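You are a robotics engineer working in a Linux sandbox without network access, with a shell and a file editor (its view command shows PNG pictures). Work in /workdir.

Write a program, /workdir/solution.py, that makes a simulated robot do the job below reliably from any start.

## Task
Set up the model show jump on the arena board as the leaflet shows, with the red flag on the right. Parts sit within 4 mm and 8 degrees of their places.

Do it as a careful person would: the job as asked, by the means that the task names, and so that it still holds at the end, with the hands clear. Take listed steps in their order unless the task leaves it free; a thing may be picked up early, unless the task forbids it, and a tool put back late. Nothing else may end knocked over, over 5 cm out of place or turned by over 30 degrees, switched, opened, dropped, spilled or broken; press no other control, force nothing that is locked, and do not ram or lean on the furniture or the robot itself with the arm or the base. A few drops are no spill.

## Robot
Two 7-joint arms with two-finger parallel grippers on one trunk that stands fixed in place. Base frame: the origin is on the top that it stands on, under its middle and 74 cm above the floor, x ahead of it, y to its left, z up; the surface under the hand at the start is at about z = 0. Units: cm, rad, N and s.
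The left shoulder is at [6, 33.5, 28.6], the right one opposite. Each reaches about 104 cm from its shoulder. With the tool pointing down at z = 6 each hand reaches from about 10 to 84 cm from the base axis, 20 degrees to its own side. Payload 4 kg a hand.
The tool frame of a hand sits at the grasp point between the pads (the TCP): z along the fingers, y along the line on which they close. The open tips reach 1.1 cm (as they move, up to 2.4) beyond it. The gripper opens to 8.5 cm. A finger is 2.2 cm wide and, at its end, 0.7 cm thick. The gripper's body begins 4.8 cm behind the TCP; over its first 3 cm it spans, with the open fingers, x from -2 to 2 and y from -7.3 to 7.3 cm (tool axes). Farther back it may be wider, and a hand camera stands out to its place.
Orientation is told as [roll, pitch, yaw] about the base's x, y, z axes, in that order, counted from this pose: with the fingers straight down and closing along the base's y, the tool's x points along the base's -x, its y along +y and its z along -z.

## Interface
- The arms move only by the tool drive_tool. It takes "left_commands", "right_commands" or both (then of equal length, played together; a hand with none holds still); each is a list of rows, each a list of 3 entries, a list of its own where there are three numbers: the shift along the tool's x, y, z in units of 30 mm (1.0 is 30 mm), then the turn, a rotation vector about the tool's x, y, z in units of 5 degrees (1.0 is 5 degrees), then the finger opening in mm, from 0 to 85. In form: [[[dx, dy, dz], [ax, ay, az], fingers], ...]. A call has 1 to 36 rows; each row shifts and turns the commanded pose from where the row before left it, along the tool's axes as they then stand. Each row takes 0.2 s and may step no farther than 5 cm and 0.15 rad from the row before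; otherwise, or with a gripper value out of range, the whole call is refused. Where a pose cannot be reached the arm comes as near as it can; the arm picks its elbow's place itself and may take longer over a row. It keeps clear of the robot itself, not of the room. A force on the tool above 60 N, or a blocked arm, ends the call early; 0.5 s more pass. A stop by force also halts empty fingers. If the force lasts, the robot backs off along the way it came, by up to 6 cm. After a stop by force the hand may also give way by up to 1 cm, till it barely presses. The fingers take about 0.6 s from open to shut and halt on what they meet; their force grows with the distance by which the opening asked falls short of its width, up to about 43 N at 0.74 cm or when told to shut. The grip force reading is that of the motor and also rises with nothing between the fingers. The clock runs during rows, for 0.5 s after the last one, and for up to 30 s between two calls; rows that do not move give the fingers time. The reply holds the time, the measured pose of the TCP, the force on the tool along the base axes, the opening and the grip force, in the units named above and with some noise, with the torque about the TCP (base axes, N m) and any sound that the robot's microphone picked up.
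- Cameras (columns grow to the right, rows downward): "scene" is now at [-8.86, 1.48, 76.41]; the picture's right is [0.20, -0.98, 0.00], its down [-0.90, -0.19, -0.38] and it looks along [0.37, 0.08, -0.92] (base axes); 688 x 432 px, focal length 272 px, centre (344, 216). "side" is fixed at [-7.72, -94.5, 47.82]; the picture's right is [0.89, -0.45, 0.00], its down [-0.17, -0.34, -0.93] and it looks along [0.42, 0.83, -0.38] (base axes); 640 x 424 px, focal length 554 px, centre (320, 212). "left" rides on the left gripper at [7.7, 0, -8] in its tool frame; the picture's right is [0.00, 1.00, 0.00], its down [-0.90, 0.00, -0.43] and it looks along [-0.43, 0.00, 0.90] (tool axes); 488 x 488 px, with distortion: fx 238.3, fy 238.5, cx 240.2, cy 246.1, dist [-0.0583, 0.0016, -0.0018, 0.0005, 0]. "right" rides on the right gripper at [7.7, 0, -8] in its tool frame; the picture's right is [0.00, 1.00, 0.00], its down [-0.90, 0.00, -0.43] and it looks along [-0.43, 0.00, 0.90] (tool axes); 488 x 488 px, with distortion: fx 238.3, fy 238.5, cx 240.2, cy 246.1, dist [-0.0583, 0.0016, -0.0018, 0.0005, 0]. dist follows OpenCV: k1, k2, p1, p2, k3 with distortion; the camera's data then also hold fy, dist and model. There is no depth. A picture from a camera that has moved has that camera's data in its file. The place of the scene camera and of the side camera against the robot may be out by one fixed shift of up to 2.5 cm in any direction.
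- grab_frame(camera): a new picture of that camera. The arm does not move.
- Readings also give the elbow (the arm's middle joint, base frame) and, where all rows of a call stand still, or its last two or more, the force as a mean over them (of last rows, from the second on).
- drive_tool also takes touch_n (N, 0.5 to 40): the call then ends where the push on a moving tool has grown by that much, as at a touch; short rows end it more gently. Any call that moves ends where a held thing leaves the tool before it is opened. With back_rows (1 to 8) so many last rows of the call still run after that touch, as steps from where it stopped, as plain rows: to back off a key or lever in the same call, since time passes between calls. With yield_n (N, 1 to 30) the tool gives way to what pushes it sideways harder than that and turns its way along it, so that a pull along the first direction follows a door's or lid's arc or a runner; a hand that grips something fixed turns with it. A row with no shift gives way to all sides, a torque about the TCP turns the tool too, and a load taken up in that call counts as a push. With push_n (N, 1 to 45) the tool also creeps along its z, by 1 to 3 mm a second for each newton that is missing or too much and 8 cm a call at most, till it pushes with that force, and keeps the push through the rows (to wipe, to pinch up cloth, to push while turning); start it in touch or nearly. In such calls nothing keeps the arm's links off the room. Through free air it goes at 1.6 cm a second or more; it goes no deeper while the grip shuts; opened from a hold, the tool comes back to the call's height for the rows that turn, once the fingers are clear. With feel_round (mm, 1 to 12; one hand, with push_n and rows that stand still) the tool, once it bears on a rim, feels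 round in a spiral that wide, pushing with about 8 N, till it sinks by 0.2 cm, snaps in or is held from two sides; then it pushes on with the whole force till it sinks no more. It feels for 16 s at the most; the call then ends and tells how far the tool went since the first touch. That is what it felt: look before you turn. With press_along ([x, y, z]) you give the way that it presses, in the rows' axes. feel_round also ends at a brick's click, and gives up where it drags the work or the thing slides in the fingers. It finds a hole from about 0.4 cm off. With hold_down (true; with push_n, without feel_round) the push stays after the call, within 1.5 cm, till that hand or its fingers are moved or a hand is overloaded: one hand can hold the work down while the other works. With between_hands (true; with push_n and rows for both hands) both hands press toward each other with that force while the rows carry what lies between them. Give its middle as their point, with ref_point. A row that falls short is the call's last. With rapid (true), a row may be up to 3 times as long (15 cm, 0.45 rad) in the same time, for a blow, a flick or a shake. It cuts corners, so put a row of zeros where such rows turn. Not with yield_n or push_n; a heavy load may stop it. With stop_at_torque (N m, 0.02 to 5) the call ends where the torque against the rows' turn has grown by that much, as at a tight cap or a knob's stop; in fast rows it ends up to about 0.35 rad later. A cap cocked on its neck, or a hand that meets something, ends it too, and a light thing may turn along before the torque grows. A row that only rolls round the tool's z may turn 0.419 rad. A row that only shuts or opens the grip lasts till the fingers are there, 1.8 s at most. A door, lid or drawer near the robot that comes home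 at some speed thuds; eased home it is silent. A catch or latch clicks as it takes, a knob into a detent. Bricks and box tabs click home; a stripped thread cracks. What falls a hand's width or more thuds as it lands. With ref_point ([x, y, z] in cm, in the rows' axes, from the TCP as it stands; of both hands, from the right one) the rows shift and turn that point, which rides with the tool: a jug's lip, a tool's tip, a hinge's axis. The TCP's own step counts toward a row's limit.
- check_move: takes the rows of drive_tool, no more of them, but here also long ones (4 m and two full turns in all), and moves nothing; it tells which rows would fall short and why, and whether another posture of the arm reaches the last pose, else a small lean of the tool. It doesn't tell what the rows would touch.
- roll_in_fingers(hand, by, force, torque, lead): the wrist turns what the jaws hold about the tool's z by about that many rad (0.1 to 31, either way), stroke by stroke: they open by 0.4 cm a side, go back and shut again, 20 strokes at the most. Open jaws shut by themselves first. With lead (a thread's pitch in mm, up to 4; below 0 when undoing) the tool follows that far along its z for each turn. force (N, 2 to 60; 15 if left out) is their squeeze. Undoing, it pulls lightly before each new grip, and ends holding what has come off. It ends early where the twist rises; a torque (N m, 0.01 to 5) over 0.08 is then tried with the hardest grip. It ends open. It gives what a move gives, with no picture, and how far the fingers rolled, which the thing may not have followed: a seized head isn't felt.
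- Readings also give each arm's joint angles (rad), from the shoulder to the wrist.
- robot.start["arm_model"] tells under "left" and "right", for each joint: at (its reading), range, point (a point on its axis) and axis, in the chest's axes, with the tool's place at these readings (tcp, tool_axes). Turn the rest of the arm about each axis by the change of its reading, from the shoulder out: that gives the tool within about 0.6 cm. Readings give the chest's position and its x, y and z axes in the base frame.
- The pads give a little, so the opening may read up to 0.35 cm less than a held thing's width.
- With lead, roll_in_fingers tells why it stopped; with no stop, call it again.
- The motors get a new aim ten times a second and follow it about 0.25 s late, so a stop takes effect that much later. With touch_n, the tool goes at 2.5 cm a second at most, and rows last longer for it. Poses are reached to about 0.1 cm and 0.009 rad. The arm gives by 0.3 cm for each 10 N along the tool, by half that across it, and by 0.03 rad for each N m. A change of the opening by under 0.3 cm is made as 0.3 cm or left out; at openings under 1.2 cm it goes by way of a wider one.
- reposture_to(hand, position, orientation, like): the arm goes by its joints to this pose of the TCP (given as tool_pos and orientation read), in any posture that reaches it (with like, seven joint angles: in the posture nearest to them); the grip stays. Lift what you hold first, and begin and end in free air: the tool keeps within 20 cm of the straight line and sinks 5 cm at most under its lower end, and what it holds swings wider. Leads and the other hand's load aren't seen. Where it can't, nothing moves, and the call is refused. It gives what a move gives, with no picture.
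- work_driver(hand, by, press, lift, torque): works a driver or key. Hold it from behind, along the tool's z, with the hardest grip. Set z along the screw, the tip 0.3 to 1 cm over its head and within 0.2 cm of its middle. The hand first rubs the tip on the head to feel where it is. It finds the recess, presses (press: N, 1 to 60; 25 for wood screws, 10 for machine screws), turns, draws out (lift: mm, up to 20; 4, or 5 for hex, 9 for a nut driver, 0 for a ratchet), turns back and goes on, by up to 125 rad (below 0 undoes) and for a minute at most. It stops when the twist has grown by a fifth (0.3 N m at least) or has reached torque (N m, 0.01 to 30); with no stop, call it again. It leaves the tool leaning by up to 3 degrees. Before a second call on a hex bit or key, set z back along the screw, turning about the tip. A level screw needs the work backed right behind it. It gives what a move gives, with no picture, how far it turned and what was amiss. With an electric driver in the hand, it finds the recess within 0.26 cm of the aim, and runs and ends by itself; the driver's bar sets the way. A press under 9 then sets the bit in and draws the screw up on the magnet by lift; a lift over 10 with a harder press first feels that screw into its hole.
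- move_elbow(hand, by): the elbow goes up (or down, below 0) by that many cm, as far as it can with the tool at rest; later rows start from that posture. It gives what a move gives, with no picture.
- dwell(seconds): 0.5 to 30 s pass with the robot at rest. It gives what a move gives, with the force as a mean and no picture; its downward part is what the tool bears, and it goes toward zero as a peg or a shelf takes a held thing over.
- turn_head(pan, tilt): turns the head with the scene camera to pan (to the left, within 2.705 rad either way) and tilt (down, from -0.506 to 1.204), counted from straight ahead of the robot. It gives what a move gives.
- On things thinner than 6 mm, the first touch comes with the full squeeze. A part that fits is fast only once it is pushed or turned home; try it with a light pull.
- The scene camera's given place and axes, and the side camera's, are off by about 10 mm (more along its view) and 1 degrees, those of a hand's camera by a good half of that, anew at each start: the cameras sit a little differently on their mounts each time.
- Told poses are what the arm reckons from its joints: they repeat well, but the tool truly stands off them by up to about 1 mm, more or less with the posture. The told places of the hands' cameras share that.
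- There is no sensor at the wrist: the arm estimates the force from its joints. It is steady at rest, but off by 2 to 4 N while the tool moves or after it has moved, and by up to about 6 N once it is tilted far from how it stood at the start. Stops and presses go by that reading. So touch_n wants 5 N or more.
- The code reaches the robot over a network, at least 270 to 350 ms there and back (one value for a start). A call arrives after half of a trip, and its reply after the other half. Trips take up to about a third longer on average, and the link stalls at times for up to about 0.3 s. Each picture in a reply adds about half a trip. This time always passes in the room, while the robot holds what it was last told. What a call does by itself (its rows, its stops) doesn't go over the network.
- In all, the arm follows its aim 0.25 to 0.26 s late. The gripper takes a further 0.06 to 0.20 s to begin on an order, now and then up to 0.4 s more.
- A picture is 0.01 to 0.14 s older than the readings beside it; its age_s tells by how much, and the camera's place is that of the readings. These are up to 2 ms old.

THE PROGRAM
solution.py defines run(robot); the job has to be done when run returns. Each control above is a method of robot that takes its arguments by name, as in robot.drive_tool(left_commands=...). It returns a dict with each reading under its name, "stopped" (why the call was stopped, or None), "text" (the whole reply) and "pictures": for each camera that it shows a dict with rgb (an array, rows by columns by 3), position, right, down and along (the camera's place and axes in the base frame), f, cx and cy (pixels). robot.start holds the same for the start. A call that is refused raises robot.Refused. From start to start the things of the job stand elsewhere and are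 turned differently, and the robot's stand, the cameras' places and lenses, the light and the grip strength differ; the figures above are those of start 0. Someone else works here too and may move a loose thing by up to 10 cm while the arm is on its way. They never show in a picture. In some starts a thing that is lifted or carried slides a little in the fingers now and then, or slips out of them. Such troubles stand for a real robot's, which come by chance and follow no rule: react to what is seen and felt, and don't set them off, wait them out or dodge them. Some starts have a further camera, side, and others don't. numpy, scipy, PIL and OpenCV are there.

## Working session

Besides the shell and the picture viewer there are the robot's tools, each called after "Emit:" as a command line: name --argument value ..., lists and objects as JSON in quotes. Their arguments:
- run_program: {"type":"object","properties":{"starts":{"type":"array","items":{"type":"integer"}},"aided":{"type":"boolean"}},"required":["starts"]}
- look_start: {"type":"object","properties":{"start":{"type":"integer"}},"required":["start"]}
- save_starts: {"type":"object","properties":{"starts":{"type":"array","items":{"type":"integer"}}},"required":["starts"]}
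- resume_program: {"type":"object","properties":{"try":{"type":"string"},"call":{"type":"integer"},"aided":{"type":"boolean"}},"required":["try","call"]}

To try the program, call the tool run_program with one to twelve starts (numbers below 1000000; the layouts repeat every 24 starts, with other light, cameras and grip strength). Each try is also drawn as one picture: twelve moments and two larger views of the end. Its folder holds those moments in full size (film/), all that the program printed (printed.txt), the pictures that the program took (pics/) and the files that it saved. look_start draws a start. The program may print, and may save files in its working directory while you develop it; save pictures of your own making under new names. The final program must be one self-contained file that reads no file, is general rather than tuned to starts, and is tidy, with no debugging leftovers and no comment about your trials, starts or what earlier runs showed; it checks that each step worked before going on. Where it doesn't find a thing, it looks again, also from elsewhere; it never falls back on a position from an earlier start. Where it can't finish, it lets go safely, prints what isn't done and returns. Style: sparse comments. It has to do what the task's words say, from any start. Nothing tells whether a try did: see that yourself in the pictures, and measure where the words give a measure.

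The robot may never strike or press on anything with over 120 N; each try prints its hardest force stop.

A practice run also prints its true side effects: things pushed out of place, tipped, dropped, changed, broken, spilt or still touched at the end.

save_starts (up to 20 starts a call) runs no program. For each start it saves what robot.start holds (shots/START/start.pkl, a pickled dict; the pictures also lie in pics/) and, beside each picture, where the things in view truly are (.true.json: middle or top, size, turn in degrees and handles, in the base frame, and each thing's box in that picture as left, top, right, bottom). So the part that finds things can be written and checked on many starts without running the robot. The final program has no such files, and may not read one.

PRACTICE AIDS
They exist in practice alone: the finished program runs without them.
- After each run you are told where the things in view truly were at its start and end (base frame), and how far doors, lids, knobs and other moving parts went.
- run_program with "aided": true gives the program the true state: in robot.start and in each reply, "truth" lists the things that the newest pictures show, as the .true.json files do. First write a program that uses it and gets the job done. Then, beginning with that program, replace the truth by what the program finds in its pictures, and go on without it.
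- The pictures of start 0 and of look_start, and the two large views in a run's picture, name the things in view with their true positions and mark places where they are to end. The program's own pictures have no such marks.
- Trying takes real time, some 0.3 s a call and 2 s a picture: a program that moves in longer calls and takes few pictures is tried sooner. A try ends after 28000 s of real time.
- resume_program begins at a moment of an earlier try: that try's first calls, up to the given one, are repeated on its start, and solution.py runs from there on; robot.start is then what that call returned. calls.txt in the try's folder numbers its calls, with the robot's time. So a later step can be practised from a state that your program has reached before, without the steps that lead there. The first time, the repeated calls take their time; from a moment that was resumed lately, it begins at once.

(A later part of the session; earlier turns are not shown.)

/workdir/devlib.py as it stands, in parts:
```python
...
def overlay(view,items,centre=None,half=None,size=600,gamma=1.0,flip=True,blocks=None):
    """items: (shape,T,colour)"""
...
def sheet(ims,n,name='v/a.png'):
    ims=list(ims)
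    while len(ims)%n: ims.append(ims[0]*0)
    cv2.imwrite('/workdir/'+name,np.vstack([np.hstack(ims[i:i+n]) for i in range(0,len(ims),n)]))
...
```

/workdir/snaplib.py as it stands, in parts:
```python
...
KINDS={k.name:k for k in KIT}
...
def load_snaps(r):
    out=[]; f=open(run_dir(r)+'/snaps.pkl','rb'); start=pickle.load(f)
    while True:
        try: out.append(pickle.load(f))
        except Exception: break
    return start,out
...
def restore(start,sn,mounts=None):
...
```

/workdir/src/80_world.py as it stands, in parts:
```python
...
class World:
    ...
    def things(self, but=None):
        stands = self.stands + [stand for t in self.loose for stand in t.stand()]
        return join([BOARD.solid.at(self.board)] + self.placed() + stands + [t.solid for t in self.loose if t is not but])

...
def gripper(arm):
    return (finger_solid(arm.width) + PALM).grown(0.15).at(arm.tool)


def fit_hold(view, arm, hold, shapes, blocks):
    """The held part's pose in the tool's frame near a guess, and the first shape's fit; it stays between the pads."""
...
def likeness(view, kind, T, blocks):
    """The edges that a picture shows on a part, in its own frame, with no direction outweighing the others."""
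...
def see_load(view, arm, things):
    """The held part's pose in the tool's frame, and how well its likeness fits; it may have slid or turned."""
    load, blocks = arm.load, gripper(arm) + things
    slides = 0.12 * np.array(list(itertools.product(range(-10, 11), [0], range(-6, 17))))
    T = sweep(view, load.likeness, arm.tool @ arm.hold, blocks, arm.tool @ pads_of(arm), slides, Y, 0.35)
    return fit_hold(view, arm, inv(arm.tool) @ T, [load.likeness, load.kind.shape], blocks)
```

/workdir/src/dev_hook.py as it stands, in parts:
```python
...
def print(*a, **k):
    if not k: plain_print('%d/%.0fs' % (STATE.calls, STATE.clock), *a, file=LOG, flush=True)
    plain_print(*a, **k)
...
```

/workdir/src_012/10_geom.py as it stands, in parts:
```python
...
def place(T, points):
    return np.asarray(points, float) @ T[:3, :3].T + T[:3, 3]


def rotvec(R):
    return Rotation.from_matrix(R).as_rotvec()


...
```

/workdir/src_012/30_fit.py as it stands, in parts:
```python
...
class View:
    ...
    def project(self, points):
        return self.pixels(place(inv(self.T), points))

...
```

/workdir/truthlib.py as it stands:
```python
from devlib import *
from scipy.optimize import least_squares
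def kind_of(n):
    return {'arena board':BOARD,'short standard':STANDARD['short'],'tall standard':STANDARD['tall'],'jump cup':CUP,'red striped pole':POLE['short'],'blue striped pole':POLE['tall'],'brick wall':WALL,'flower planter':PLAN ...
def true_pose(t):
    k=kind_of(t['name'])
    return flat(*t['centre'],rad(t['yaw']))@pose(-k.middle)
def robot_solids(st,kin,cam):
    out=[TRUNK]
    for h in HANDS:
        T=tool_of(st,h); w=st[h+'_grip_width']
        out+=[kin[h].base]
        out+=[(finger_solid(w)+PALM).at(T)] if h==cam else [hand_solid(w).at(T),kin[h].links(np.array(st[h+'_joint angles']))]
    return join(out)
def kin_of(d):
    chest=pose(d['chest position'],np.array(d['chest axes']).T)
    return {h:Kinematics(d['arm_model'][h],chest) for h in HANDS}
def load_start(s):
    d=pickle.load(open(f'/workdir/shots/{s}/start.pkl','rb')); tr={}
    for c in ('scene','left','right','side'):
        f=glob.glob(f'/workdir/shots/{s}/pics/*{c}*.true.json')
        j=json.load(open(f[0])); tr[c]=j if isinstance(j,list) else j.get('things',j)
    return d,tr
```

View /workdir/runs/013_start16/film.png

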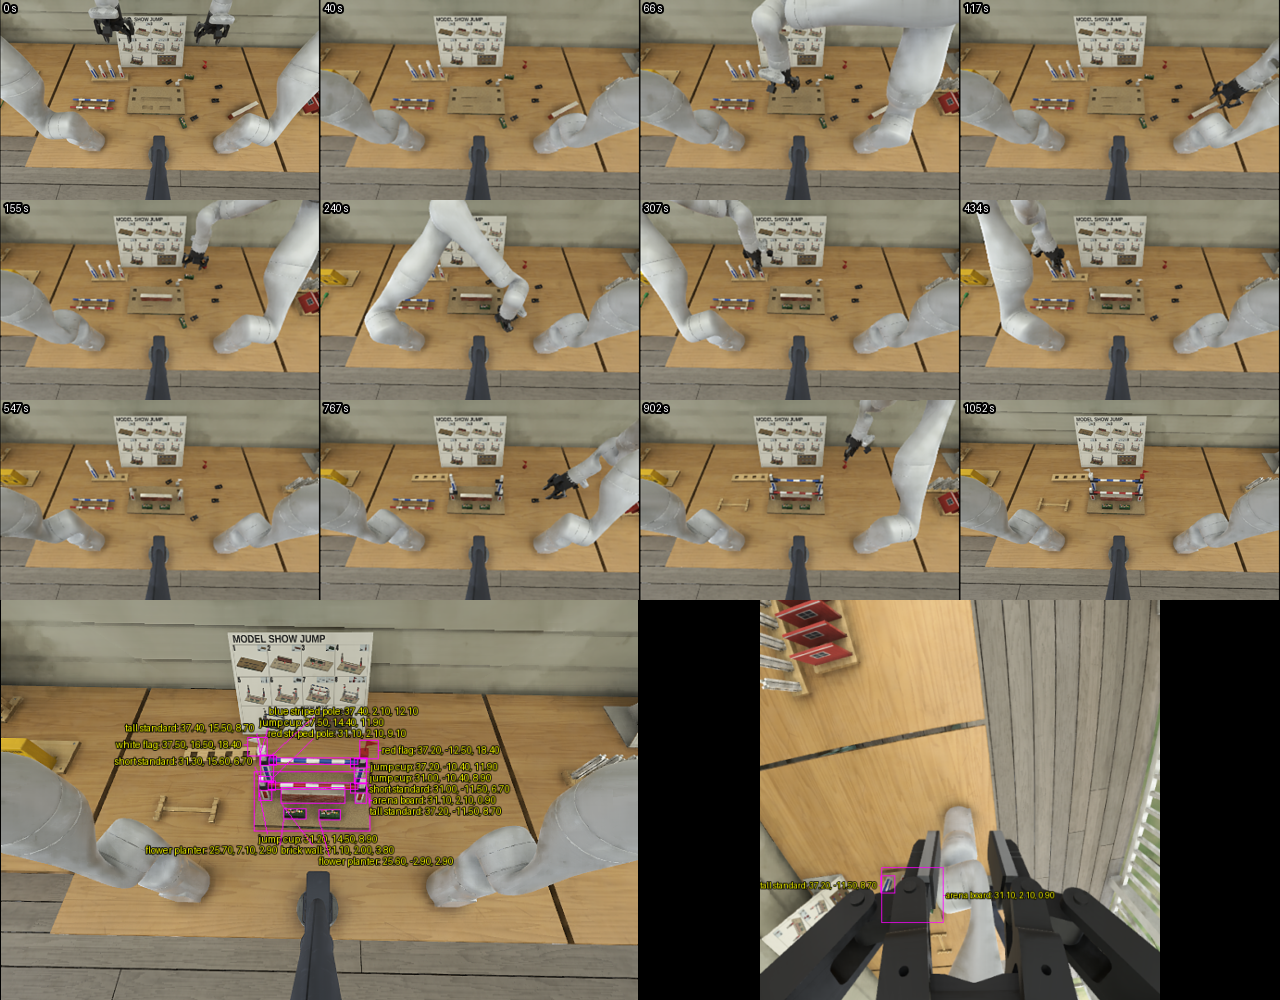

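```bash
cd /workdir && grep -v "drive\|repos\|PIC\|observe\|sight_slot\|find_board" runs/013_start16/log.txt | cut -c1-150 | head -150
```

```text
11/27s fit_mount (array([ 0.246,  0.468, -0.16 ]), array([-0.09 ,  0.735, -0.046]), '[30.97  1.96  0.  ] y-90.1 t0.0') (0.3s)
29/80s fit_mount (array([-0.343, -0.002,  0.62 ]), array([-0.159, -0.018,  0.077]), '[30.86  1.87  0.  ] y-90.2 t0.0') (0.3s)
36/96s fit_mount (array([0.436, 1.734, 0.061]), array([-1.075, -0.021, -0.6  ]), '[30.86  1.87  0.  ] y-90.2 t0.0') (0.1s)
36/96s choose ('wall', '[ 24.03 -47.46   0.01] y117.1 t0.0', 'right', 'w', 2.2, '[ 24.17 -47.74   4.87] y-62.9 t12.0', 'the wall', 'cost 1.2') (0.1s)
38/117s choose ('wall', '[ 24.2  -47.38  -0.03] y116.7 t0.1', 'right', 'w', 2.2, '[ 24.34 -47.66   4.83] y-63.3 t12.0', 'the wall', 'cost 0.4') (0.1s)
42/128s grip fit 0.84 moved [-0.03  0.13 -0.07] [ 0.1 -0.1  0.2]
42/128s likeness 126 (0.0s)
45/137s see_load ('score 0.75', 'moved', array([ 0.04, -0.  , -0.02]), array([-0. , -0.1, -0. ])) (0.3s)
45/137s see_board [30.81  1.91  0.01] y-90.3 t0.0 (0.1s)
47/140s see_load ('score 0.76', 'moved', array([ 0.  ,  0.01, -0.  ]), array([0., 0., 0.])) (0.3s)
47/140s see_board [30.8   1.92  0.02] y-90.3 t0.0 (0.1s)
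49/145s see_load ('score 0.55', 'moved', array([ 0.05, -0.02,  0.1 ]), array([0.1, 0.2, 0.2])) (0.3s)
49/145s see_board [30.81  1.92  0.01] y-90.4 t0.0 (0.1s)
49/145s standing_off above 0.06 beside 0.15 (0.0s)
53/151s see_board [30.79  1.85 -0.  ] y-90.3 t0.1 (0.1s)
53/151s see_slot ('the wall', True) (0.0s)
53/151s choose ('planter', '[ 48.21 -19.23  -0.06] y-99.4 t0.0', 'right', 'w', 6.0, '[ 48.21 -19.23   2.63] y-9.4 t0.0', 'the right planter', 'cost 0.
55/155s choose ('planter', '[ 48.21 -19.11   0.03] y-99.5 t0.0', 'right', 'w', 6.0, '[ 48.21 -19.11   2.71] y-9.5 t0.0', 'the right planter', 'cost -0
59/165s grip fit 0.56 moved [-0.06  0.04 -0.06] [-0.  -0.1  0. ]
59/165s likeness 230 (0.0s)
62/173s see_load ('score 0.81', 'moved', array([-0.03,  0.04, -0.01]), array([-0.1, -0.3,  0.1])) (0.2s)
62/173s see_board [31.01  1.78  0.05] y-90.2 t0.2 (0.1s)
64/175s see_load ('score 0.80', 'moved', array([ 0.01, -0.04,  0.03]), array([-0. ,  0.2,  0. ])) (0.2s)
64/175s see_board [31.02  1.8   0.06] y-90.2 t0.1 (0.1s)
66/179s see_load ('score 0.83', 'moved', array([-0.01,  0.02, -0.02]), array([ 0. ,  0.1, -0.1])) (0.2s)
66/179s see_board [31.02  1.77  0.08] y-90.2 t0.2 (0.1s)
66/179s standing_off above 0.31 beside 0.06 (0.0s)
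68/182s see_load ('score 0.78', 'moved', array([-0.  , -0.  ,  0.06]), array([ 0. , -0.1,  0. ])) (0.2s)
68/182s see_board [31.07  1.77  0.05] y-90.2 t0.2 (0.1s)
70/186s see_load ('score 0.81', 'moved', array([-0.  , -0.05, -0.02]), array([ 0. ,  0.1, -0. ])) (0.2s)
70/186s see_board [31.04  1.78  0.04] y-90.2 t0.1 (0.1s)
70/186s standing_off above 0.43 beside 0.07 (0.0s)
72/188s see_load ('score 0.80', 'moved', array([ 0.03,  0.02, -0.01]), array([0., 0., 0.])) (0.2s)
72/188s see_board [31.07  1.79  0.06] y-90.2 t0.2 (0.1s)
74/192s see_load ('score 0.80', 'moved', array([ 0.02,  0.02, -0.01]), array([ 0.1,  0.2, -0.1])) (0.2s)
74/192s see_board [31.05  1.77  0.06] y-90.2 t0.1 (0.1s)
74/192s standing_off above 0.38 beside 0.08 (0.0s)
76/210s see_load ('score 0.79', 'moved', array([-0.02, -0.01, -0.13]), array([ 0.1, -0.1, -0.1])) (0.2s)
76/210s see_board [31.15  1.8   0.07] y-90.2 t0.1 (0.1s)
76/210s standing_off above 0.03 beside 0.14 (0.0s)
80/217s see_board [31.1   1.77  0.07] y-90.2 t0.1 (0.1s)
80/217s see_slot ('the right planter', True) (0.0s)
80/217s choose ('planter', '[ 16.75 -13.2   -0.05] y19.8 t0.0', 'left', 'w', 6.0, '[ 16.75 -13.2    2.63] y-70.2 t0.0', 'the left planter', 'cost 1.8'
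83/233s choose ('planter', '[ 16.81 -12.96  -0.04] y19.8 t0.1', 'left', 'w', 6.0, '[ 16.81 -12.96   2.64] y-70.2 t0.0', 'the left planter', 'cost 0.9'
87/242s grip fit 0.65 moved [-0.09  0.06 -0.04] [-0.  -0.3  0. ]
87/242s likeness 242 (0.0s)
90/250s see_load ('score 0.85', 'moved', array([-0.02, -0.05,  0.04]), array([ 0. , -0.3, -0. ])) (0.2s)
90/250s see_board [31.06  1.85  0.03] y-90.1 t0.1 (0.1s)
92/253s see_load ('score 0.81', 'moved', array([ 0.03, -0.  , -0.01]), array([ 0. , -0.1, -0. ])) (0.2s)
92/253s see_board [31.1   1.85  0.  ] y-90.1 t0.0 (0.1s)
94/257s see_load ('score 0.82', 'moved', array([-0.  ,  0.07, -0.08]), array([ 0. , -0.1, -0. ])) (0.2s)
94/257s see_board [31.09  1.86  0.  ] y-90.1 t0.0 (0.1s)
94/257s standing_off above 0.46 beside 0.07 (0.0s)
96/259s see_load ('score 0.80', 'moved', array([-0.03, -0.02,  0.04]), array([-0. , -0.1,  0. ])) (0.2s)
96/259s see_board [31.07  1.86  0.  ] y-90.2 t0.0 (0.1s)
98/263s see_load ('score 0.82', 'moved', array([ 0.01, -0.  , -0.03]), array([ 0. ,  0.1, -0. ])) (0.2s)
98/263s see_board [31.07  1.87  0.  ] y-90.1 t0.0 (0.1s)
98/263s standing_off above 0.45 beside 0.02 (0.0s)
100/265s see_load ('score 0.79', 'moved', array([-0.01, -0.03,  0.02]), array([-0., -0.,  0.])) (0.2s)
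100/265s see_board [31.09  1.85  0.03] y-90.2 t0.1 (0.1s)
102/269s see_load ('score 0.83', 'moved', array([ 0.03,  0.01, -0.01]), array([ 0. ,  0.2, -0. ])) (0.2s)
102/269s see_board [31.07  1.88  0.  ] y-90.1 t0.0 (0.1s)
102/269s standing_off above 0.46 beside 0.03 (0.0s)
104/287s see_load ('score 0.77', 'moved', array([-0.1 ,  0.02, -0.05]), array([ 0. , -0.1, -0. ])) (0.2s)
104/287s see_board [31.09  2.01 -0.05] y-90.6 t0.0 (0.1s)
104/287s standing_off above 0.03 beside 0.11 (0.0s)
108/293s see_board [31.1   1.98 -0.01] y-90.6 t0.1 (0.1s)
108/293s see_slot ('the left planter', True) (0.0s)
108/293s choose ('short standard', '[46.98 23.88  0.47] y-177.5 t0.1', 'left', 'w', 1.4, '[46.97 23.87 12.08] y-87.5 t0.1', 'the left short standard',
110/299s choose ('short standard', '[46.88 24.05  0.48] y-177.9 t0.1', 'left', 'w', 1.4, '[46.87 24.04 12.09] y-87.9 t0.1', 'the left short standard',
114/308s grip fit 0.87 moved [-0.04  0.05 -0.02] [ 0.  -0.2  0. ]
114/308s likeness 184 (0.0s)
121/322s see_load ('score 0.62', 'moved', array([ 0.05, -0.  , -0.01]), array([-0. ,  0.1,  0. ])) (0.3s)
121/322s see_board [31.07  2.08  0.03] y-90.6 t0.0 (0.1s)
123/325s see_load ('score 0.63', 'moved', array([-0.01, -0.03, -0.03]), array([-0. , -0.2,  0. ])) (0.3s)
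123/325s see_board [31.04  2.08 -0.01] y-90.7 t0.1 (0.1s)
125/331s see_load ('score 0.67', 'moved', array([ 0.01,  0.05, -0.01]), array([-0.1,  0. ,  0. ])) (0.3s)
125/331s see_board [31.08  2.11 -0.01] y-90.4 t0.0 (0.1s)
125/331s standing_off above 0.03 beside 0.11 (0.0s)
129/336s see_board [31.07  2.1  -0.02] y-90.7 t0.0 (0.1s)
129/336s see_slot ('the left short standard', True) (0.0s)
129/336s choose ('short standard', '[46.77 35.37  0.5 ] y-76.1 t0.0', 'left', 'w', 1.4, '[46.77 35.37 12.11] y103.9 t0.0', 'the right short standard',
132/348s choose ('short standard', '[46.52 35.2   0.48] y-88.6 t0.1', 'left', 'w', 1.4, '[46.51 35.21 12.09] y91.4 t0.0', 'the right short standard', 
134/352s choose ('short standard', '[46.5  35.18  0.49] y-87.8 t0.1', 'left', 'w', 1.4, '[46.5  35.19 12.1 ] y92.2 t0.0', 'the right short standard', 
138/361s grip fit 0.07 moved [-0.02  0.   -0.02] [-0.  0.  0.]
140/365s Trying again: the fingers missed the short standard.
140/365s choose ('short standard', '[46.5  35.18  0.49] y-87.8 t0.1', 'left', 'w', 1.4, '[46.5  35.19 12.1 ] y-87.8 t0.0', 'the right short standard',
142/372s choose ('short standard', '[46.46 35.23  0.51] y-87.7 t0.1', 'left', 'w', 1.4, '[46.45 35.23 12.12] y-87.7 t0.0', 'the right short standard',
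146/382s grip fit 0.05 moved [-0.01  0.   -0.02] [-0.  0.  0.]
148/386s Trying again: the fingers missed the short standard.
148/386s choose ('short standard', '[46.46 35.23  0.51] y-87.7 t0.1', 'left', 'w', 1.4, '[46.45 35.23 12.12] y-87.7 t0.0', 'the right short standard',
150/387s choose ('short standard', '[46.43 35.22  0.51] y-87.1 t0.1', 'left', 'w', 1.4, '[46.41 35.22 12.13] y-87.1 t0.1', 'the right short standard',
154/397s grip fit 0.04 moved [-0.  0. -0.] [-0.  0.  0.]
156/401s Trying again: the fingers missed the short standard.
156/401s choose ('short standard', '[46.43 35.22  0.51] y-87.1 t0.1', 'left', 'w', 1.4, '[46.41 35.22 12.13] y92.9 t0.1', 'the right short standard', 
158/408s choose ('short standard', '[46.44 35.17  0.51] y-88.2 t0.0', 'left', 'w', 1.4, '[46.44 35.17 12.12] y91.8 t0.0', 'the right short standard', 
162/417s grip fit 0.07 moved [-0.02  0.   -0.02] [-0.  0.  0.]
164/421s Trying again: the fingers missed the short standard.
164/421s choose ('short standard', '[46.44 35.17  0.51] y-88.2 t0.0', 'left', 'w', 1.4, '[46.44 35.17 12.12] y91.8 t0.0', 'the right short standard', 
166/425s choose ('short standard', '[46.45 35.16  0.51] y-88.1 t0.1', 'left', 'w', 1.4, '[46.46 35.17 12.12] y91.9 t0.0', 'the right short standard', 
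170/436s grip fit 0.06 moved [-0.01  0.   -0.02] [-0.  0.  0.]
172/440s Trying again: the fingers missed the short standard.
172/440s choose ('short standard', '[46.45 35.16  0.51] y-88.1 t0.1', 'left', 'w', 1.4, '[46.46 35.17 12.12] y-88.1 t0.0', 'the right short standard',
174/452s choose ('short standard', '[46.37 35.19  0.52] y-87.2 t0.1', 'left', 'w', 1.4, '[46.38 35.2  12.14] y-87.2 t0.0', 'the right short standard',
178/463s grip fit 0.05 moved [-0.01 -0.   -0.01] [-0.  0. -0.]
180/466s Trying again: the fingers missed the short standard.
180/466s choose ('short standard', '[46.37 35.19  0.52] y-87.2 t0.1', 'left', 'w', 1.4, '[46.38 35.2  12.14] y-87.2 t0.0', 'the right short standard',
182/474s choose ('short standard', '[46.35 35.18  0.54] y-86.0 t0.1', 'right', 'w', 1.4, '[45.57 35.13 11.89] y-176.0 t37.0', 'the right short standar
186/501s choose ('short standard', '[46.4  35.08  0.59] y-89.0 t0.0', 'right', 'w', 1.4, '[45.48 35.06 11.82] y-179.0 t45.0', 'the right short standar
190/517s grip fit 0.89 moved [ 0.06  0.1  -0.06] [-0.1  0.3  0.1]
190/517s likeness 200 (0.0s)
193/526s see_load ('score 0.68', 'moved', array([-0.02, -0.07, -0.02]), array([ 0. ,  0.4, -0.1])) (0.3s)
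193/526s see_board [31.25  2.04  0.06] y-90.7 t0.1 (0.1s)
195/529s see_load ('score 0.61', 'moved', array([ 0.06,  0.  , -0.03]), array([ 0. ,  0.3, -0. ])) (0.4s)
195/529s see_board [31.19  2.08  0.09] y-90.6 t0.1 (0.1s)
197/534s see_load ('score 0.72', 'moved', array([0.03, 0.  , 0.02]), array([-0. , -0.1, -0. ])) (0.2s)
197/534s see_board [31.17  2.09  0.12] y-90.4 t0.0 (0.0s)
197/534s standing_off above 0.03 beside 0.07 (0.0s)
201/540s see_board [31.18  1.99  0.08] y-90.4 t0.0 (0.1s)
201/540s see_slot ('the right short standard', True) (0.0s)
201/540s choose ('tall standard', '[46.62 29.61  0.55] y-86.9 t0.1', 'left', 'w', 1.4, '[46.64 29.61 16.17] y93.1 t0.1', 'the left tall standard', 'co
204/552s choose ('tall standard', '[46.7  29.6   0.51] y-88.2 t0.2', 'left', 'w', 1.4, '[46.73 29.62 16.12] y91.8 t0.1', 'the left tall standard', 'co
208/563s grip fit 0.98 moved [-0.01  0.02 -0.01] [ 0.1 -0.   0. ]
208/563s likeness 173 (0.0s)
211/573s see_load ('score 0.75', 'moved', array([-0.01,  0.07, -0.03]), array([-0.1,  0. ,  0. ])) (0.4s)
211/573s see_board [31.06  2.06  0.01] y-90.5 t0.1 (0.1s)
213/576s see_load ('score 0.81', 'moved', array([-0.03, -0.02, -0.01]), array([-0. , -0.1, -0. ])) (0.4s)
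213/576s see_board [31.07  2.07  0.01] y-90.5 t0.0 (0.1s)
215/582s see_load ('score 0.80', 'moved', array([0.01, 0.  , 0.01]), array([-0.1, -0.1,  0. ])) (0.4s)
215/582s see_board [31.06  2.08  0.02] y-90.5 t0.1 (0.1s)
215/582s standing_off above 0.04 beside 0.06 (0.0s)
219/588s see_board [31.04  2.06  0.04] y-90.6 t0.0 (0.2s)
219/588s see_slot ('the left tall standard', True) (0.0s)
219/588s choose ('tall standard', '[46.28 40.81  0.58] y92.2 t0.1', 'left', 'w', 1.4, '[46.3  40.79 16.2 ] y-87.8 t0.1', 'the right tall standard', 'c
221/591s choose ('tall standard', '[46.19 40.83  0.53] y93.4 t0.2', 'left', 'w', 1.4, '[46.19 40.79 16.14] y-86.6 t0.0', 'the right tall standard', 'c
225/600s grip fit 0.91 moved [-0.01  0.06 -0.01] [ 0.1  0.  -0. ]
225/600s likeness 178 (0.0s)
228/610s see_load ('score 0.82', 'moved', array([-0.02,  0.01, -0.1 ]), array([-0.1, -0.1, -0. ])) (0.4s)
228/610s see_board [31.05  2.06  0.04] y-90.6 t0.0 (0.1s)
230/613s see_load ('score 0.82', 'moved', array([0.01, 0.  , 0.01]), array([-0., -0., -0.])) (0.4s)
230/613s see_board [31.05  2.05  0.03] y-90.5 t0.0 (0.1s)
232/618s see_load ('score 0.80', 'moved', array([-0.07,  0.  ,  0.02]), array([-0. , -0.3,  0. ])) (0.4s)
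232/618s see_board [31.04  2.05  0.02] y-90.5 t0.0 (0.1s)
232/618s standing_off above 0.10 beside 0.02 (0.0s)
236/624s see_board [31.06  2.05  0.03] y-90.6 t0.0 (0.2s)
236/624s see_slot ('the right tall standard', True) (0.0s)
236/624s choose ('cup', '[ 19.53 -18.9   -0.02] y-60.0 t0.0', 'left', 'w', 4.29, '[ 20.05 -19.82   2.45] y-150.0 t0.0', 'the cup on the right short st
238/628s choose ('cup', '[ 19.55 -18.84  -0.07] y-60.8 t0.0', 'left', 'w', 4.29, '[ 20.06 -19.76   2.45] y-150.8 t0.0', 'the cup on the right short st
242/638s grip fit 0.65 moved [-0.07  0.08 -0.02] [-0.  -0.2  0. ]
242/638s likeness 152 (0.0s)
```

```bash
cd /workdir && export OMP_NUM_THREADS=1 && cp solution.py v/sol_013.py && grep -v "drive\|repos\|PIC\|observe\|sight_slot\|find_board\|see_board\|likeness" runs/013_start16/log.txt | cut -c1-130 | sed 's/array//g' | awk -F/ '$1>242' | head -120; grep "PIC.*take" runs/013_start16/log.txt; cat h1.py; grep -n "^def \|^    def " devlib.py
```

```text
245/648s see_load ('score 0.78', 'moved', ([-0.08, -0.02,  0.03]), ([ 0. , -0.2, -0. ])) (0.1s)
247/650s see_load ('score 0.79', 'moved', ([-0.04,  0.03, -0.01]), ([-0. ,  0.1,  0.1])) (0.1s)
249/658s see_load ('score 0.69', 'moved', ([ 0.01, -0.02,  0.02]), ([-0.,  0.,  0.])) (0.1s)
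249/658s standing_off above -0.06 beside 0.03 (0.0s)
253/664s see_slot ('the cup on the right short standard', True) (0.0s)
253/664s choose ('cup', '[43.9  -5.02 -0.04] y-56.3 t0.0', 'left', 'w', 4.29, '[44.48 -5.9   2.45] y33.7 t0.0', 'the cup on the ri
255/667s choose ('cup', '[44.03 -5.06 -0.07] y-55.1 t0.0', 'left', 'w', 4.29, '[44.63 -5.93  2.45] y34.9 t0.0', 'the cup on the ri
259/677s grip fit 0.74 moved [-0.07  0.09 -0.05] [-0.   0.2  0. ]
262/688s see_load ('score 0.59', 'moved', ([-0.03,  0.01,  0.04]), ([ 0. , -0.3,  0.1])) (0.1s)
264/690s see_load ('score 0.62', 'moved', ([-0.,  0., -0.]), ([ 0. , -0.2,  0.1])) (0.1s)
266/699s see_load ('score 0.57', 'moved', ([ 0.04, -0.04,  0.02]), ([0. , 0.1, 0. ])) (0.1s)
266/699s standing_off above -0.10 beside 0.05 (0.0s)
270/704s see_slot ('the cup on the right tall standard', True) (0.0s)
270/704s choose ('cup', '[ 41.22 -38.59  -0.05] y102.5 t0.0', 'right', 'w', 4.29, '[ 40.99 -37.56   2.45] y12.5 t0.0', 'the cup on
274/720s choose ('cup', '[ 41.39 -38.31  -0.  ] y101.8 t0.0', 'right', 'w', 4.29, '[ 41.17 -37.28   2.45] y11.8 t0.0', 'the cup on
278/729s grip fit 0.71 moved [-0.02  0.08 -0.01] [ 0.1  0.2 -0.1]
281/739s see_load ('score 0.58', 'moved', ([0.07, 0.01, 0.03]), ([ 0.1, -0.2, -0.1])) (0.1s)
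283/742s see_load ('score 0.56', 'moved', ([-0.04,  0.01, -0.02]), ([0., 0., 0.])) (0.1s)
285/750s see_load ('score 0.55', 'moved', ([0.01, 0.  , 0.02]), ([-0. , -0.2,  0. ])) (0.1s)
285/750s standing_off above 0.03 beside 0.11 (0.0s)
289/756s see_slot ('the cup on the left short standard', True) (0.0s)
289/756s choose ('cup', '[ 31.42 -32.66  -0.04] y-86.3 t0.0', 'right', 'w', 2.18, '[ 31.46 -33.4    2.88] y-86.4 t24.0', 'the cup 
292/767s choose ('cup', '[ 31.22 -32.43   0.  ] y-86.8 t0.0', 'right', 'w', 2.18, '[ 31.26 -33.18   2.88] y-86.8 t24.0', 'the cup 
296/776s grip fit 0.67 moved [-0.04  0.07 -0.02] [-0. -0.  0.]
299/786s see_load ('score 0.74', 'moved', ([ 0.03, -0.01,  0.03]), ([ 0. , -0.2,  0.1])) (0.1s)
301/789s see_load ('score 0.74', 'moved', ([-0.04,  0.01, -0.07]), ([0. , 0.2, 0. ])) (0.1s)
303/797s see_load ('score 0.67', 'moved', ([-0.01,  0.02,  0.01]), ([ 0. , -0.1, -0. ])) (0.1s)
303/797s standing_off above -0.08 beside 0.06 (0.0s)
307/803s see_slot ('the cup on the left tall standard', True) (0.0s)
307/803s choose ('red pole', '[24.62 39.06  1.73] y-91.0 t0.1', 'right', 'w', 1.2, '[24.61 38.71  3.35] y89.0 t12.0', 'the red pol
309/811s choose ('red pole', '[24.78 38.91  1.76] y-91.1 t0.1', 'right', 'w', 1.2, '[24.77 38.57  3.39] y88.9 t12.0', 'the red pol
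313/820s grip fit 0.98 moved [ 0.02  0.05 -0.06] [-0.  -0.1  0. ]
316/828s see_load ('score 0.78', 'moved', ([ 0.04,  0.01, -0.01]), ([0. , 0. , 0.1])) (0.4s)
318/832s see_load ('score 0.79', 'moved', ([-0.05, -0.01,  0.02]), ([ 0. , -0. ,  0.1])) (0.4s)
320/838s see_load ('score 0.75', 'moved', ([0.02, 0.02, 0.02]), ([0., 0., 0.])) (0.4s)
320/838s standing_off above 0.13 beside 0.05 (0.0s)
324/844s see_slot ('the red pole', True) (0.0s)
324/844s choose ('blue pole', '[29.8  38.81  1.73] y89.0 t0.1', 'left', 'w', 1.2, '[29.8  39.16  3.36] y89.0 t12.0', 'the blue pol
327/856s choose ('blue pole', '[29.77 38.98  1.73] y88.8 t0.1', 'left', 'w', 1.2, '[29.78 39.33  3.36] y88.8 t12.0', 'the blue pol
331/864s grip fit 0.96 moved [-0.06  0.04 -0.09] [0.  0.1 0.2]
334/873s see_load ('score 0.84', 'moved', ([0.05, 0.  , 0.02]), ([ 0. , -0.1,  0. ])) (0.4s)
336/877s see_load ('score 0.81', 'moved', ([-0.04,  0.01,  0.  ]), ([-0. ,  0.1,  0. ])) (0.5s)
338/883s see_load ('score 0.81', 'moved', ([0., 0., 0.]), ([-0. ,  0.4, -0. ])) (0.5s)
338/883s standing_off above 0.15 beside 0.06 (0.0s)
342/889s see_slot ('the blue pole', True) (0.0s)
342/889s choose ('red flag', '[ 57.36 -30.69   0.04] y45.2 t0.0', 'right', 'w', 2.09, '[ 57.36 -30.69   2.73] y-134.8 t0.0', 'the 
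345/902s choose ('red flag', '[ 57.25 -30.41   0.07] y45.6 t0.1', 'right', 'w', 2.09, '[ 57.25 -30.42   2.77] y-134.4 t0.1', 'the 
349/910s grip fit 0.71 moved [-0.04  0.11 -0.03] [ 0. -0.  0.]
352/921s see_load ('score 0.48', 'moved', ([-0.65, -0.01,  1.27]), ([ 0.1, 10. ,  0. ])) (0.1s)
354/925s see_load ('score 0.43', 'moved', ([-0.  , -0.02, -0.01]), ([ 0.1,  0. , -0. ])) (0.1s)
356/928s see_load ('score 0.46', 'moved', ([-0.03, -0.03, -0.03]), ([0. , 0.1, 0.1])) (0.1s)
358/933s see_load ('score 0.56', 'moved', ([ 0.46, -0.03, -0.8 ]), ([ 0. , -7.3,  0. ])) (0.1s)
358/933s standing_off above 1.14 beside 0.48 (0.0s)
360/936s see_load ('score 0.86', 'moved', ([ 0.19,  0.01, -0.28]), ([-0. , -2.1,  0. ])) (0.1s)
362/938s see_load ('score 0.74', 'moved', ([ 0.04,  0.01, -0.02]), ([-0. ,  1.4, -0. ])) (0.1s)
364/944s see_load ('score 0.68', 'moved', ([-0.07, -0.02, -0.05]), ([0. , 0.1, 0. ])) (0.1s)
364/944s standing_off above 0.08 beside 0.07 (0.0s)
368/950s see_slot ('the red flag', True) (0.0s)
368/950s choose ('white flag', '[ 43.   -11.24  -0.03] y-78.6 t0.0', 'right', 'w', 2.09, '[ 43.26 -12.48   2.72] y-78.6 t45.0', 'S
370/961s choose ('white flag', '[ 42.91 -11.46  -0.  ] y-79.5 t0.0', 'right', 'w', 2.09, '[ 43.18 -12.96   2.72] y-79.5 t45.0', 'S
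374/974s grip fit 0.69 moved [-0.01 -0.04  0.  ] [-0.  -0.1  0. ]
377/981s see_load ('score 0.60', 'moved', ([-0.02,  0.04, -0.02]), ([ 0., -0., -0.])) (0.2s)
382/991s choose ('white flag', '[45.93  3.   -0.01] y-90.6 t0.0', 'left', 'w', 2.09, '[45.94  3.    2.68] y89.4 t0.0', 'the white 
385/1006s choose ('white flag', '[46.14  3.26  0.02] y-89.8 t0.1', 'left', 'w', 2.09, '[46.14  3.26  2.71] y90.2 t0.1', 'the white
389/1016s grip fit 0.62 moved [ 0.    0.01 -0.01] [-0.   0.1  0. ]
392/1026s see_load ('score 0.60', 'moved', ([-0.02,  0.02, -0.02]), ([-0.1, -0.1, -0. ])) (0.2s)
394/1029s see_load ('score 0.76', 'moved', ([-0.01,  0.09, -0.02]), ([-0. , -0.1, -0. ])) (0.1s)
396/1035s see_load ('score 0.79', 'moved', ([-0.  ,  0.01,  0.08]), ([-0.1, -0.1,  0. ])) (0.1s)
396/1035s standing_off above -0.07 beside 0.11 (0.0s)
400/1040s see_slot ('the white flag', True) (0.0s)
402/1045s see_slot ('the wall', True) (0.0s)
402/1045s see_slot ('the right planter', True) (0.0s)
402/1045s see_slot ('the left planter', True) (0.0s)
402/1045s see_slot ('the right short standard', True) (0.1s)
402/1045s see_slot ('the left short standard', True) (0.0s)
402/1045s see_slot ('the right tall standard', True) (0.1s)
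402/1045s see_slot ('the left tall standard', True) (0.1s)
402/1045s see_slot ('the cup on the right short standard', True) (0.0s)
402/1045s see_slot ('the cup on the left short standard', True) (0.0s)
402/1045s see_slot ('the cup on the right tall standard', True) (0.0s)
402/1045s see_slot ('the cup on the left tall standard', True) (0.1s)
402/1045s see_slot ('the red pole', True) (0.0s)
402/1045s see_slot ('the blue pole', True) (0.0s)
402/1045s see_slot ('the red flag', True) (0.0s)
402/1045s see_slot ('the white flag', True) (0.0s)
403/1052s The jump is set up.
403/1052s sim 1052 s, real 916 s, 133 pictures
42/128s PIC 11 right _run_code><module>>take
59/165s PIC 17 right _run_code><module>>take
87/242s PIC 28 left _run_code><module>>take
114/308s PIC 39 left _run_code><module>>take
138/361s PIC 46 left _run_code><module>>take
146/382s PIC 48 left _run_code><module>>take
154/397s PIC 50 left _run_code><module>>take
162/417s PIC 52 left _run_code><module>>take
170/436s PIC 54 left _run_code><module>>take
178/463s PIC 56 left _run_code><module>>take
190/517s PIC 59 right _run_code><module>>take
208/563s PIC 65 left _run_code><module>>take
225/600s PIC 71 left _run_code><module>>take
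242/638s PIC 77 left _run_code><module>>take
259/677s PIC 83 left _run_code><module>>take
278/729s PIC 89 right _run_code><module>>take
296/776s PIC 95 right _run_code><module>>take
313/820s PIC 101 right _run_code><module>>take
331/864s PIC 107 left _run_code><module>>take
349/910s PIC 113 right _run_code><module>>take
374/974s PIC 123 right _run_code><module>>take
389/1016s PIC 127 left _run_code><module>>take
from snaplib import *
# usage: h1.py rundir first last  -> crops of held part with the hold that was stored afterwards
d=sys.argv[1]; idx=[int(a) for a in sys.argv[2:]]
start,S=load_snaps(d)
ims=[]
for i in idx:
    job,arm,v=restore(start,S[i])
    nxt=S[i+1]['arms'][arm.name]['hold']
    k=arm.load.kind
    blocks=(finger_solid(arm.width)+PALM).grown(0.12).at(arm.tool)
    c=v.project(place(arm.tool@arm.hold,k.middle))
    im=overlay(v,[(k.shape,arm.tool@nxt,(0,255,255))],centre=c,half=70 if k.radius<4 else 130,size=400,blocks=blocks,gamma=0.7)
    cv2.putText(im,'%d call %d'%(i,S[i]['call']),(4,14),0,.5,(255,255,255))
    ims.append(im)
sheet(ims,4)
4:def tool_of(st,h): return pose(st[h+'_tool_pos'],Rotation.from_euler('xyz',st[h+'_orientation']).as_matrix()@DOWN)
5:def overlay(view,items,centre=None,half=None,size=600,gamma=1.0,flip=True,blocks=None):
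17:def sheet(ims,n,name='v/a.png'):
21:def rectify(view,T,a,b,k,ticks=1.0,gamma=1.0):
34:def plan_view(items,size=500,k=3.0,c=(25,0)):
41:def job_view(job,extra=(),**kw):
```

```bash
cd /workdir && export OMP_NUM_THREADS=1 && sed -n 1,22p devlib.py && cat > h6.py <<'EOF'
from snaplib import *
# usage: h6.py run idx... -> raw crops round the fingers (no overlay) 
d=sys.argv[1]; d=int(d) if d.isdigit() else d; idx=[int(a) for a in sys.argv[2:]]
start,S=load_snaps(d)
ims=[]
for i in idx:
    job,arm,v=restore(start,S[i])
    c=v.project(place(arm.tool,(0,0,2.5)))
    im=overlay(v,[],centre=c,half=110,size=400)
    cv2.putText(im,'%d call %d'%(i,S[i]['call']),(4,14),0,.5,(0,0,255))
    ims.append(im)
sheet(ims,4)
EOF
python h6.py 13 39 46 48 59 113 114 115 116 117 118 119 120
```

```text
import pickle,time,glob,json,sys
for _f in sorted(glob.glob('/workdir/src/[0-9]*.py')): exec(compile(open(_f).read(),_f,'exec'))
np.set_printoptions(precision=3,suppress=True,linewidth=160)
def tool_of(st,h): return pose(st[h+'_tool_pos'],Rotation.from_euler('xyz',st[h+'_orientation']).as_matrix()@DOWN)
def overlay(view,items,centre=None,half=None,size=600,gamma=1.0,flip=True,blocks=None):
    """items: (shape,T,colour)"""
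    pts=[shown_edges(view,s,inv(view.T)@T,None if blocks is None else blocks.at(inv(view.T)))[1] for s,T,c in items]
    allp=np.vstack(pts) if pts else np.zeros((0,2))
    if centre is None: centre=(allp.min(0)+allp.max(0))/2 if len(allp) else view.size/2
    if half is None: half=np.ptp(allp,axis=0).max()/2+12 if len(allp) else 200
    k=size/(2*half); s=-1 if flip else 1
    A=np.array([[s*k,0,size/2-s*k*centre[0]],[0,s*k,size/2-s*k*centre[1]]])
    im=cv2.warpAffine((255*(view.rgb[...,::-1]/255)**gamma).astype(np.uint8),A,(size,size),flags=cv2.INTER_CUBIC)
    for p,(sh,T,c) in zip(pts,items):
        for u in p@A[:,:2].T+A[:,2]: cv2.circle(im,(int(u[0]*16),int(u[1]*16)),16,c,-1,cv2.LINE_AA,4)
    return im
def sheet(ims,n,name='v/a.png'):
    ims=list(ims)
    while len(ims)%n: ims.append(ims[0]*0)
    cv2.imwrite('/workdir/'+name,np.vstack([np.hstack(ims[i:i+n]) for i in range(0,len(ims),n)]))
def rectify(view,T,a,b,k,ticks=1.0,gamma=1.0):
    """plane z=0 of T; a,b spans of x,y; y up"""
```

View /workdir/v/a.png

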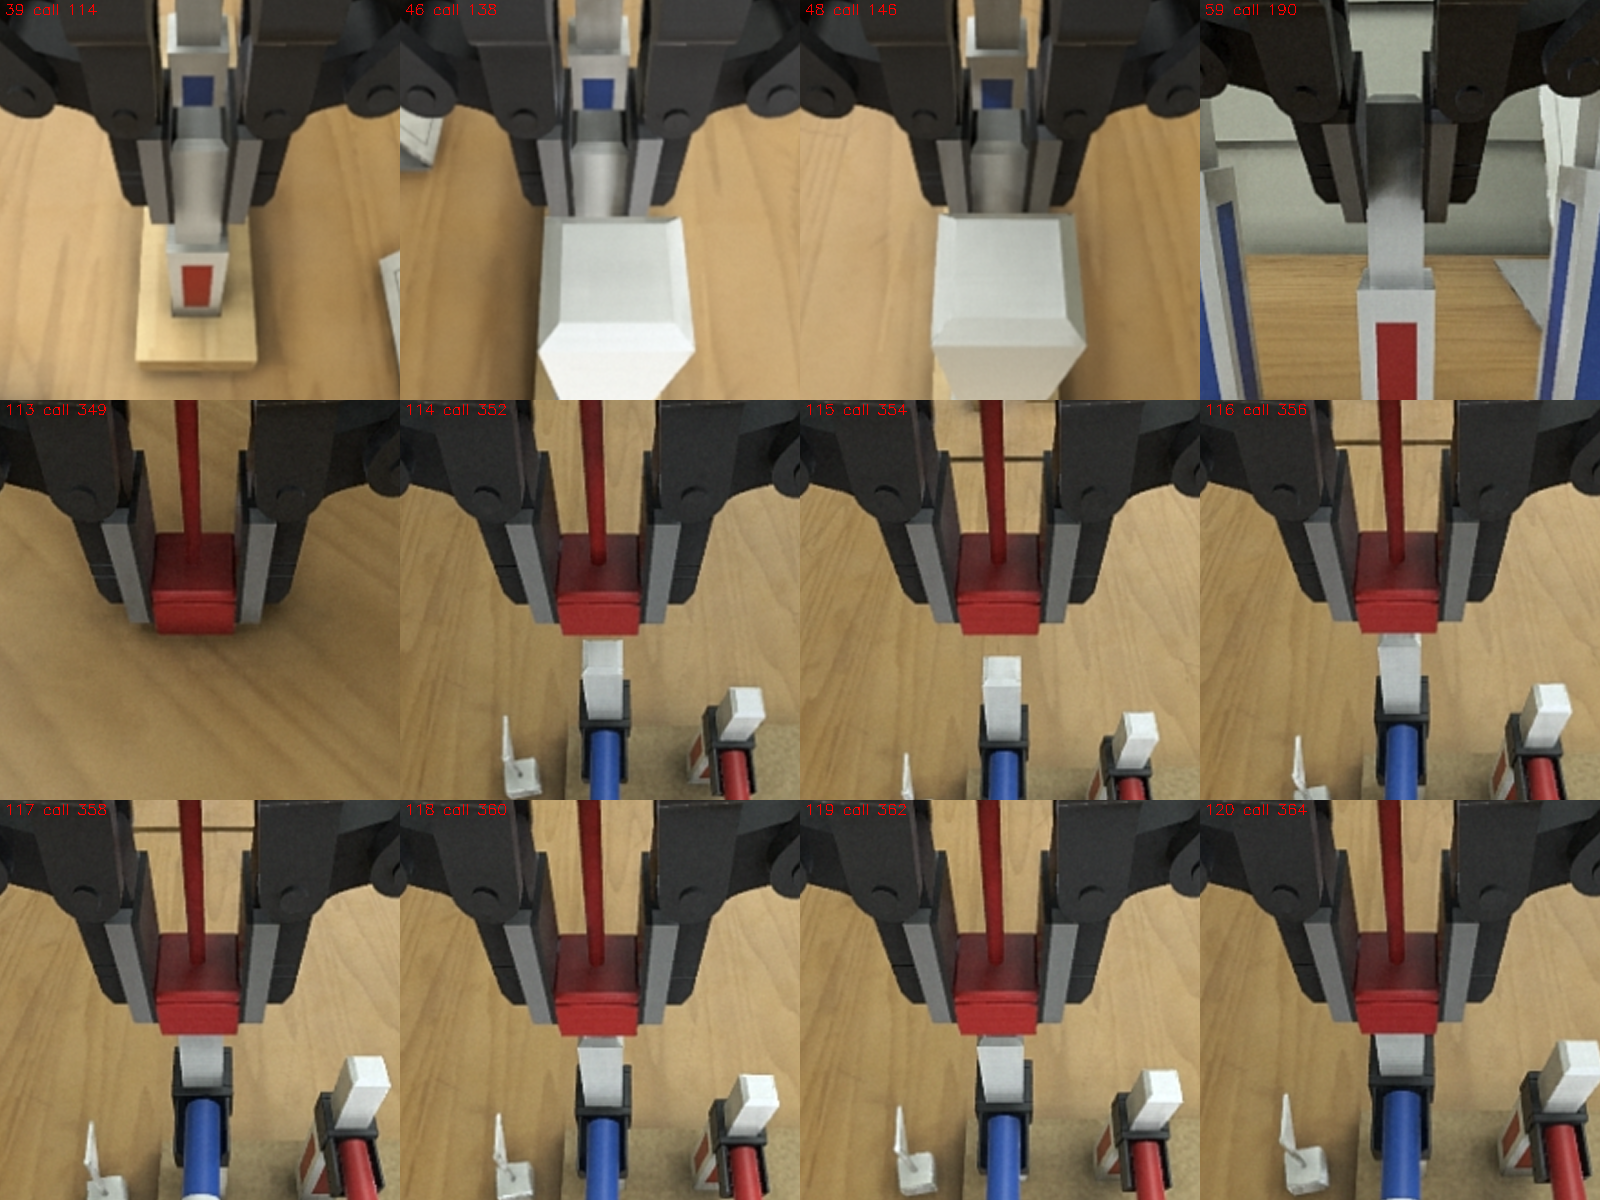

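```bash
cd /workdir && export OMP_NUM_THREADS=1
cat > h7.py <<'EOF'
from snaplib import *
d=sys.argv[1]; d=int(d) if d.isdigit() else d; i0=int(sys.argv[2]); idx=[int(a) for a in sys.argv[3:]]
start,S=load_snaps(d)
job,arm,v=restore(start,S[i0]); hold=S[i0+1]['arms'][arm.name]['hold']; k=KINDS[S[i0+1]['arms'][arm.name]['load']]
L=likeness(v,k,arm.tool@hold,gripper(arm))
c=v.project(place(arm.tool,(0,0,1.5)))
ims=[overlay(v,[(L,arm.tool@hold,(0,255,255))],centre=c,half=110,size=500),overlay(v,[(k.shape,arm.tool@hold,(0,255,255))],centre=c,half=110,size=500,blocks=gripper(arm))]
for i in idx:
    job,arm,v=restore(start,S[i]); arm.hold=hold; arm.load.likeness=L
    blocks=gripper(arm)+job.world.things()
    h,s=see_load(v,arm,job.world.things()); h0,s0=fit_hold(v,arm,hold,[L,k.shape],blocks)
    print(i,'sweep %.2f'%s,(h-hold)[:3,3].round(2),np.degrees(rotvec(h[:3,:3]@hold[:3,:3].T)).round(1),'stay %.2f'%s0,(h0-hold)[:3,3].round(2),np.degrees(rotvec(h0[:3,:3]@hold[:3,:3].T)).round(1))
    ims.append(overlay(v,[(L,arm.tool@h,(0,255,255))],centre=c,half=110,size=500))
sheet(ims[:3],3)
EOF
python h7.py 13 113 114 115 116 117 118 119 120
```

```text
114 sweep 0.48 [-0.65 -0.01  1.27] [ 0.1 10.   0. ] stay 0.83 [-0.   -0.12  0.03] [ 0.  -0.2 -0. ]
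115 sweep 0.37 [-0.66 -0.03  1.2 ] [0.1 7.1 0. ] stay 0.60 [-0.02 -0.03  0.03] [-0.  -0.2 -0. ]
116 sweep 0.66 [-0.14 -0.07  0.21] [0.  4.3 0. ] stay 0.85 [-0.05 -0.08 -0.01] [-0.  -0.2  0. ]
117 sweep 0.53 [-0.24 -0.07  0.58] [0.1 8.2 0. ] stay 0.85 [ 0.   -0.09 -0.  ] [-0.  -0.1  0. ]
118 sweep 0.56 [-0.13 -0.05  0.33] [-0.  3.  0.] stay 0.85 [ 0.01 -0.07  0.04] [-0.  -0.3  0. ]
119 sweep 0.79 [ 0.   -0.06  0.01] [ 0. -0.  0.] stay 0.79 [ 0.   -0.06  0.01] [ 0. -0.  0.]
120 sweep 0.84 [-0.02 -0.07  0.  ] [0.  0.5 0. ] stay 0.84 [-0.03 -0.07 -0.01] [ 0.  -0.3  0. ]
```

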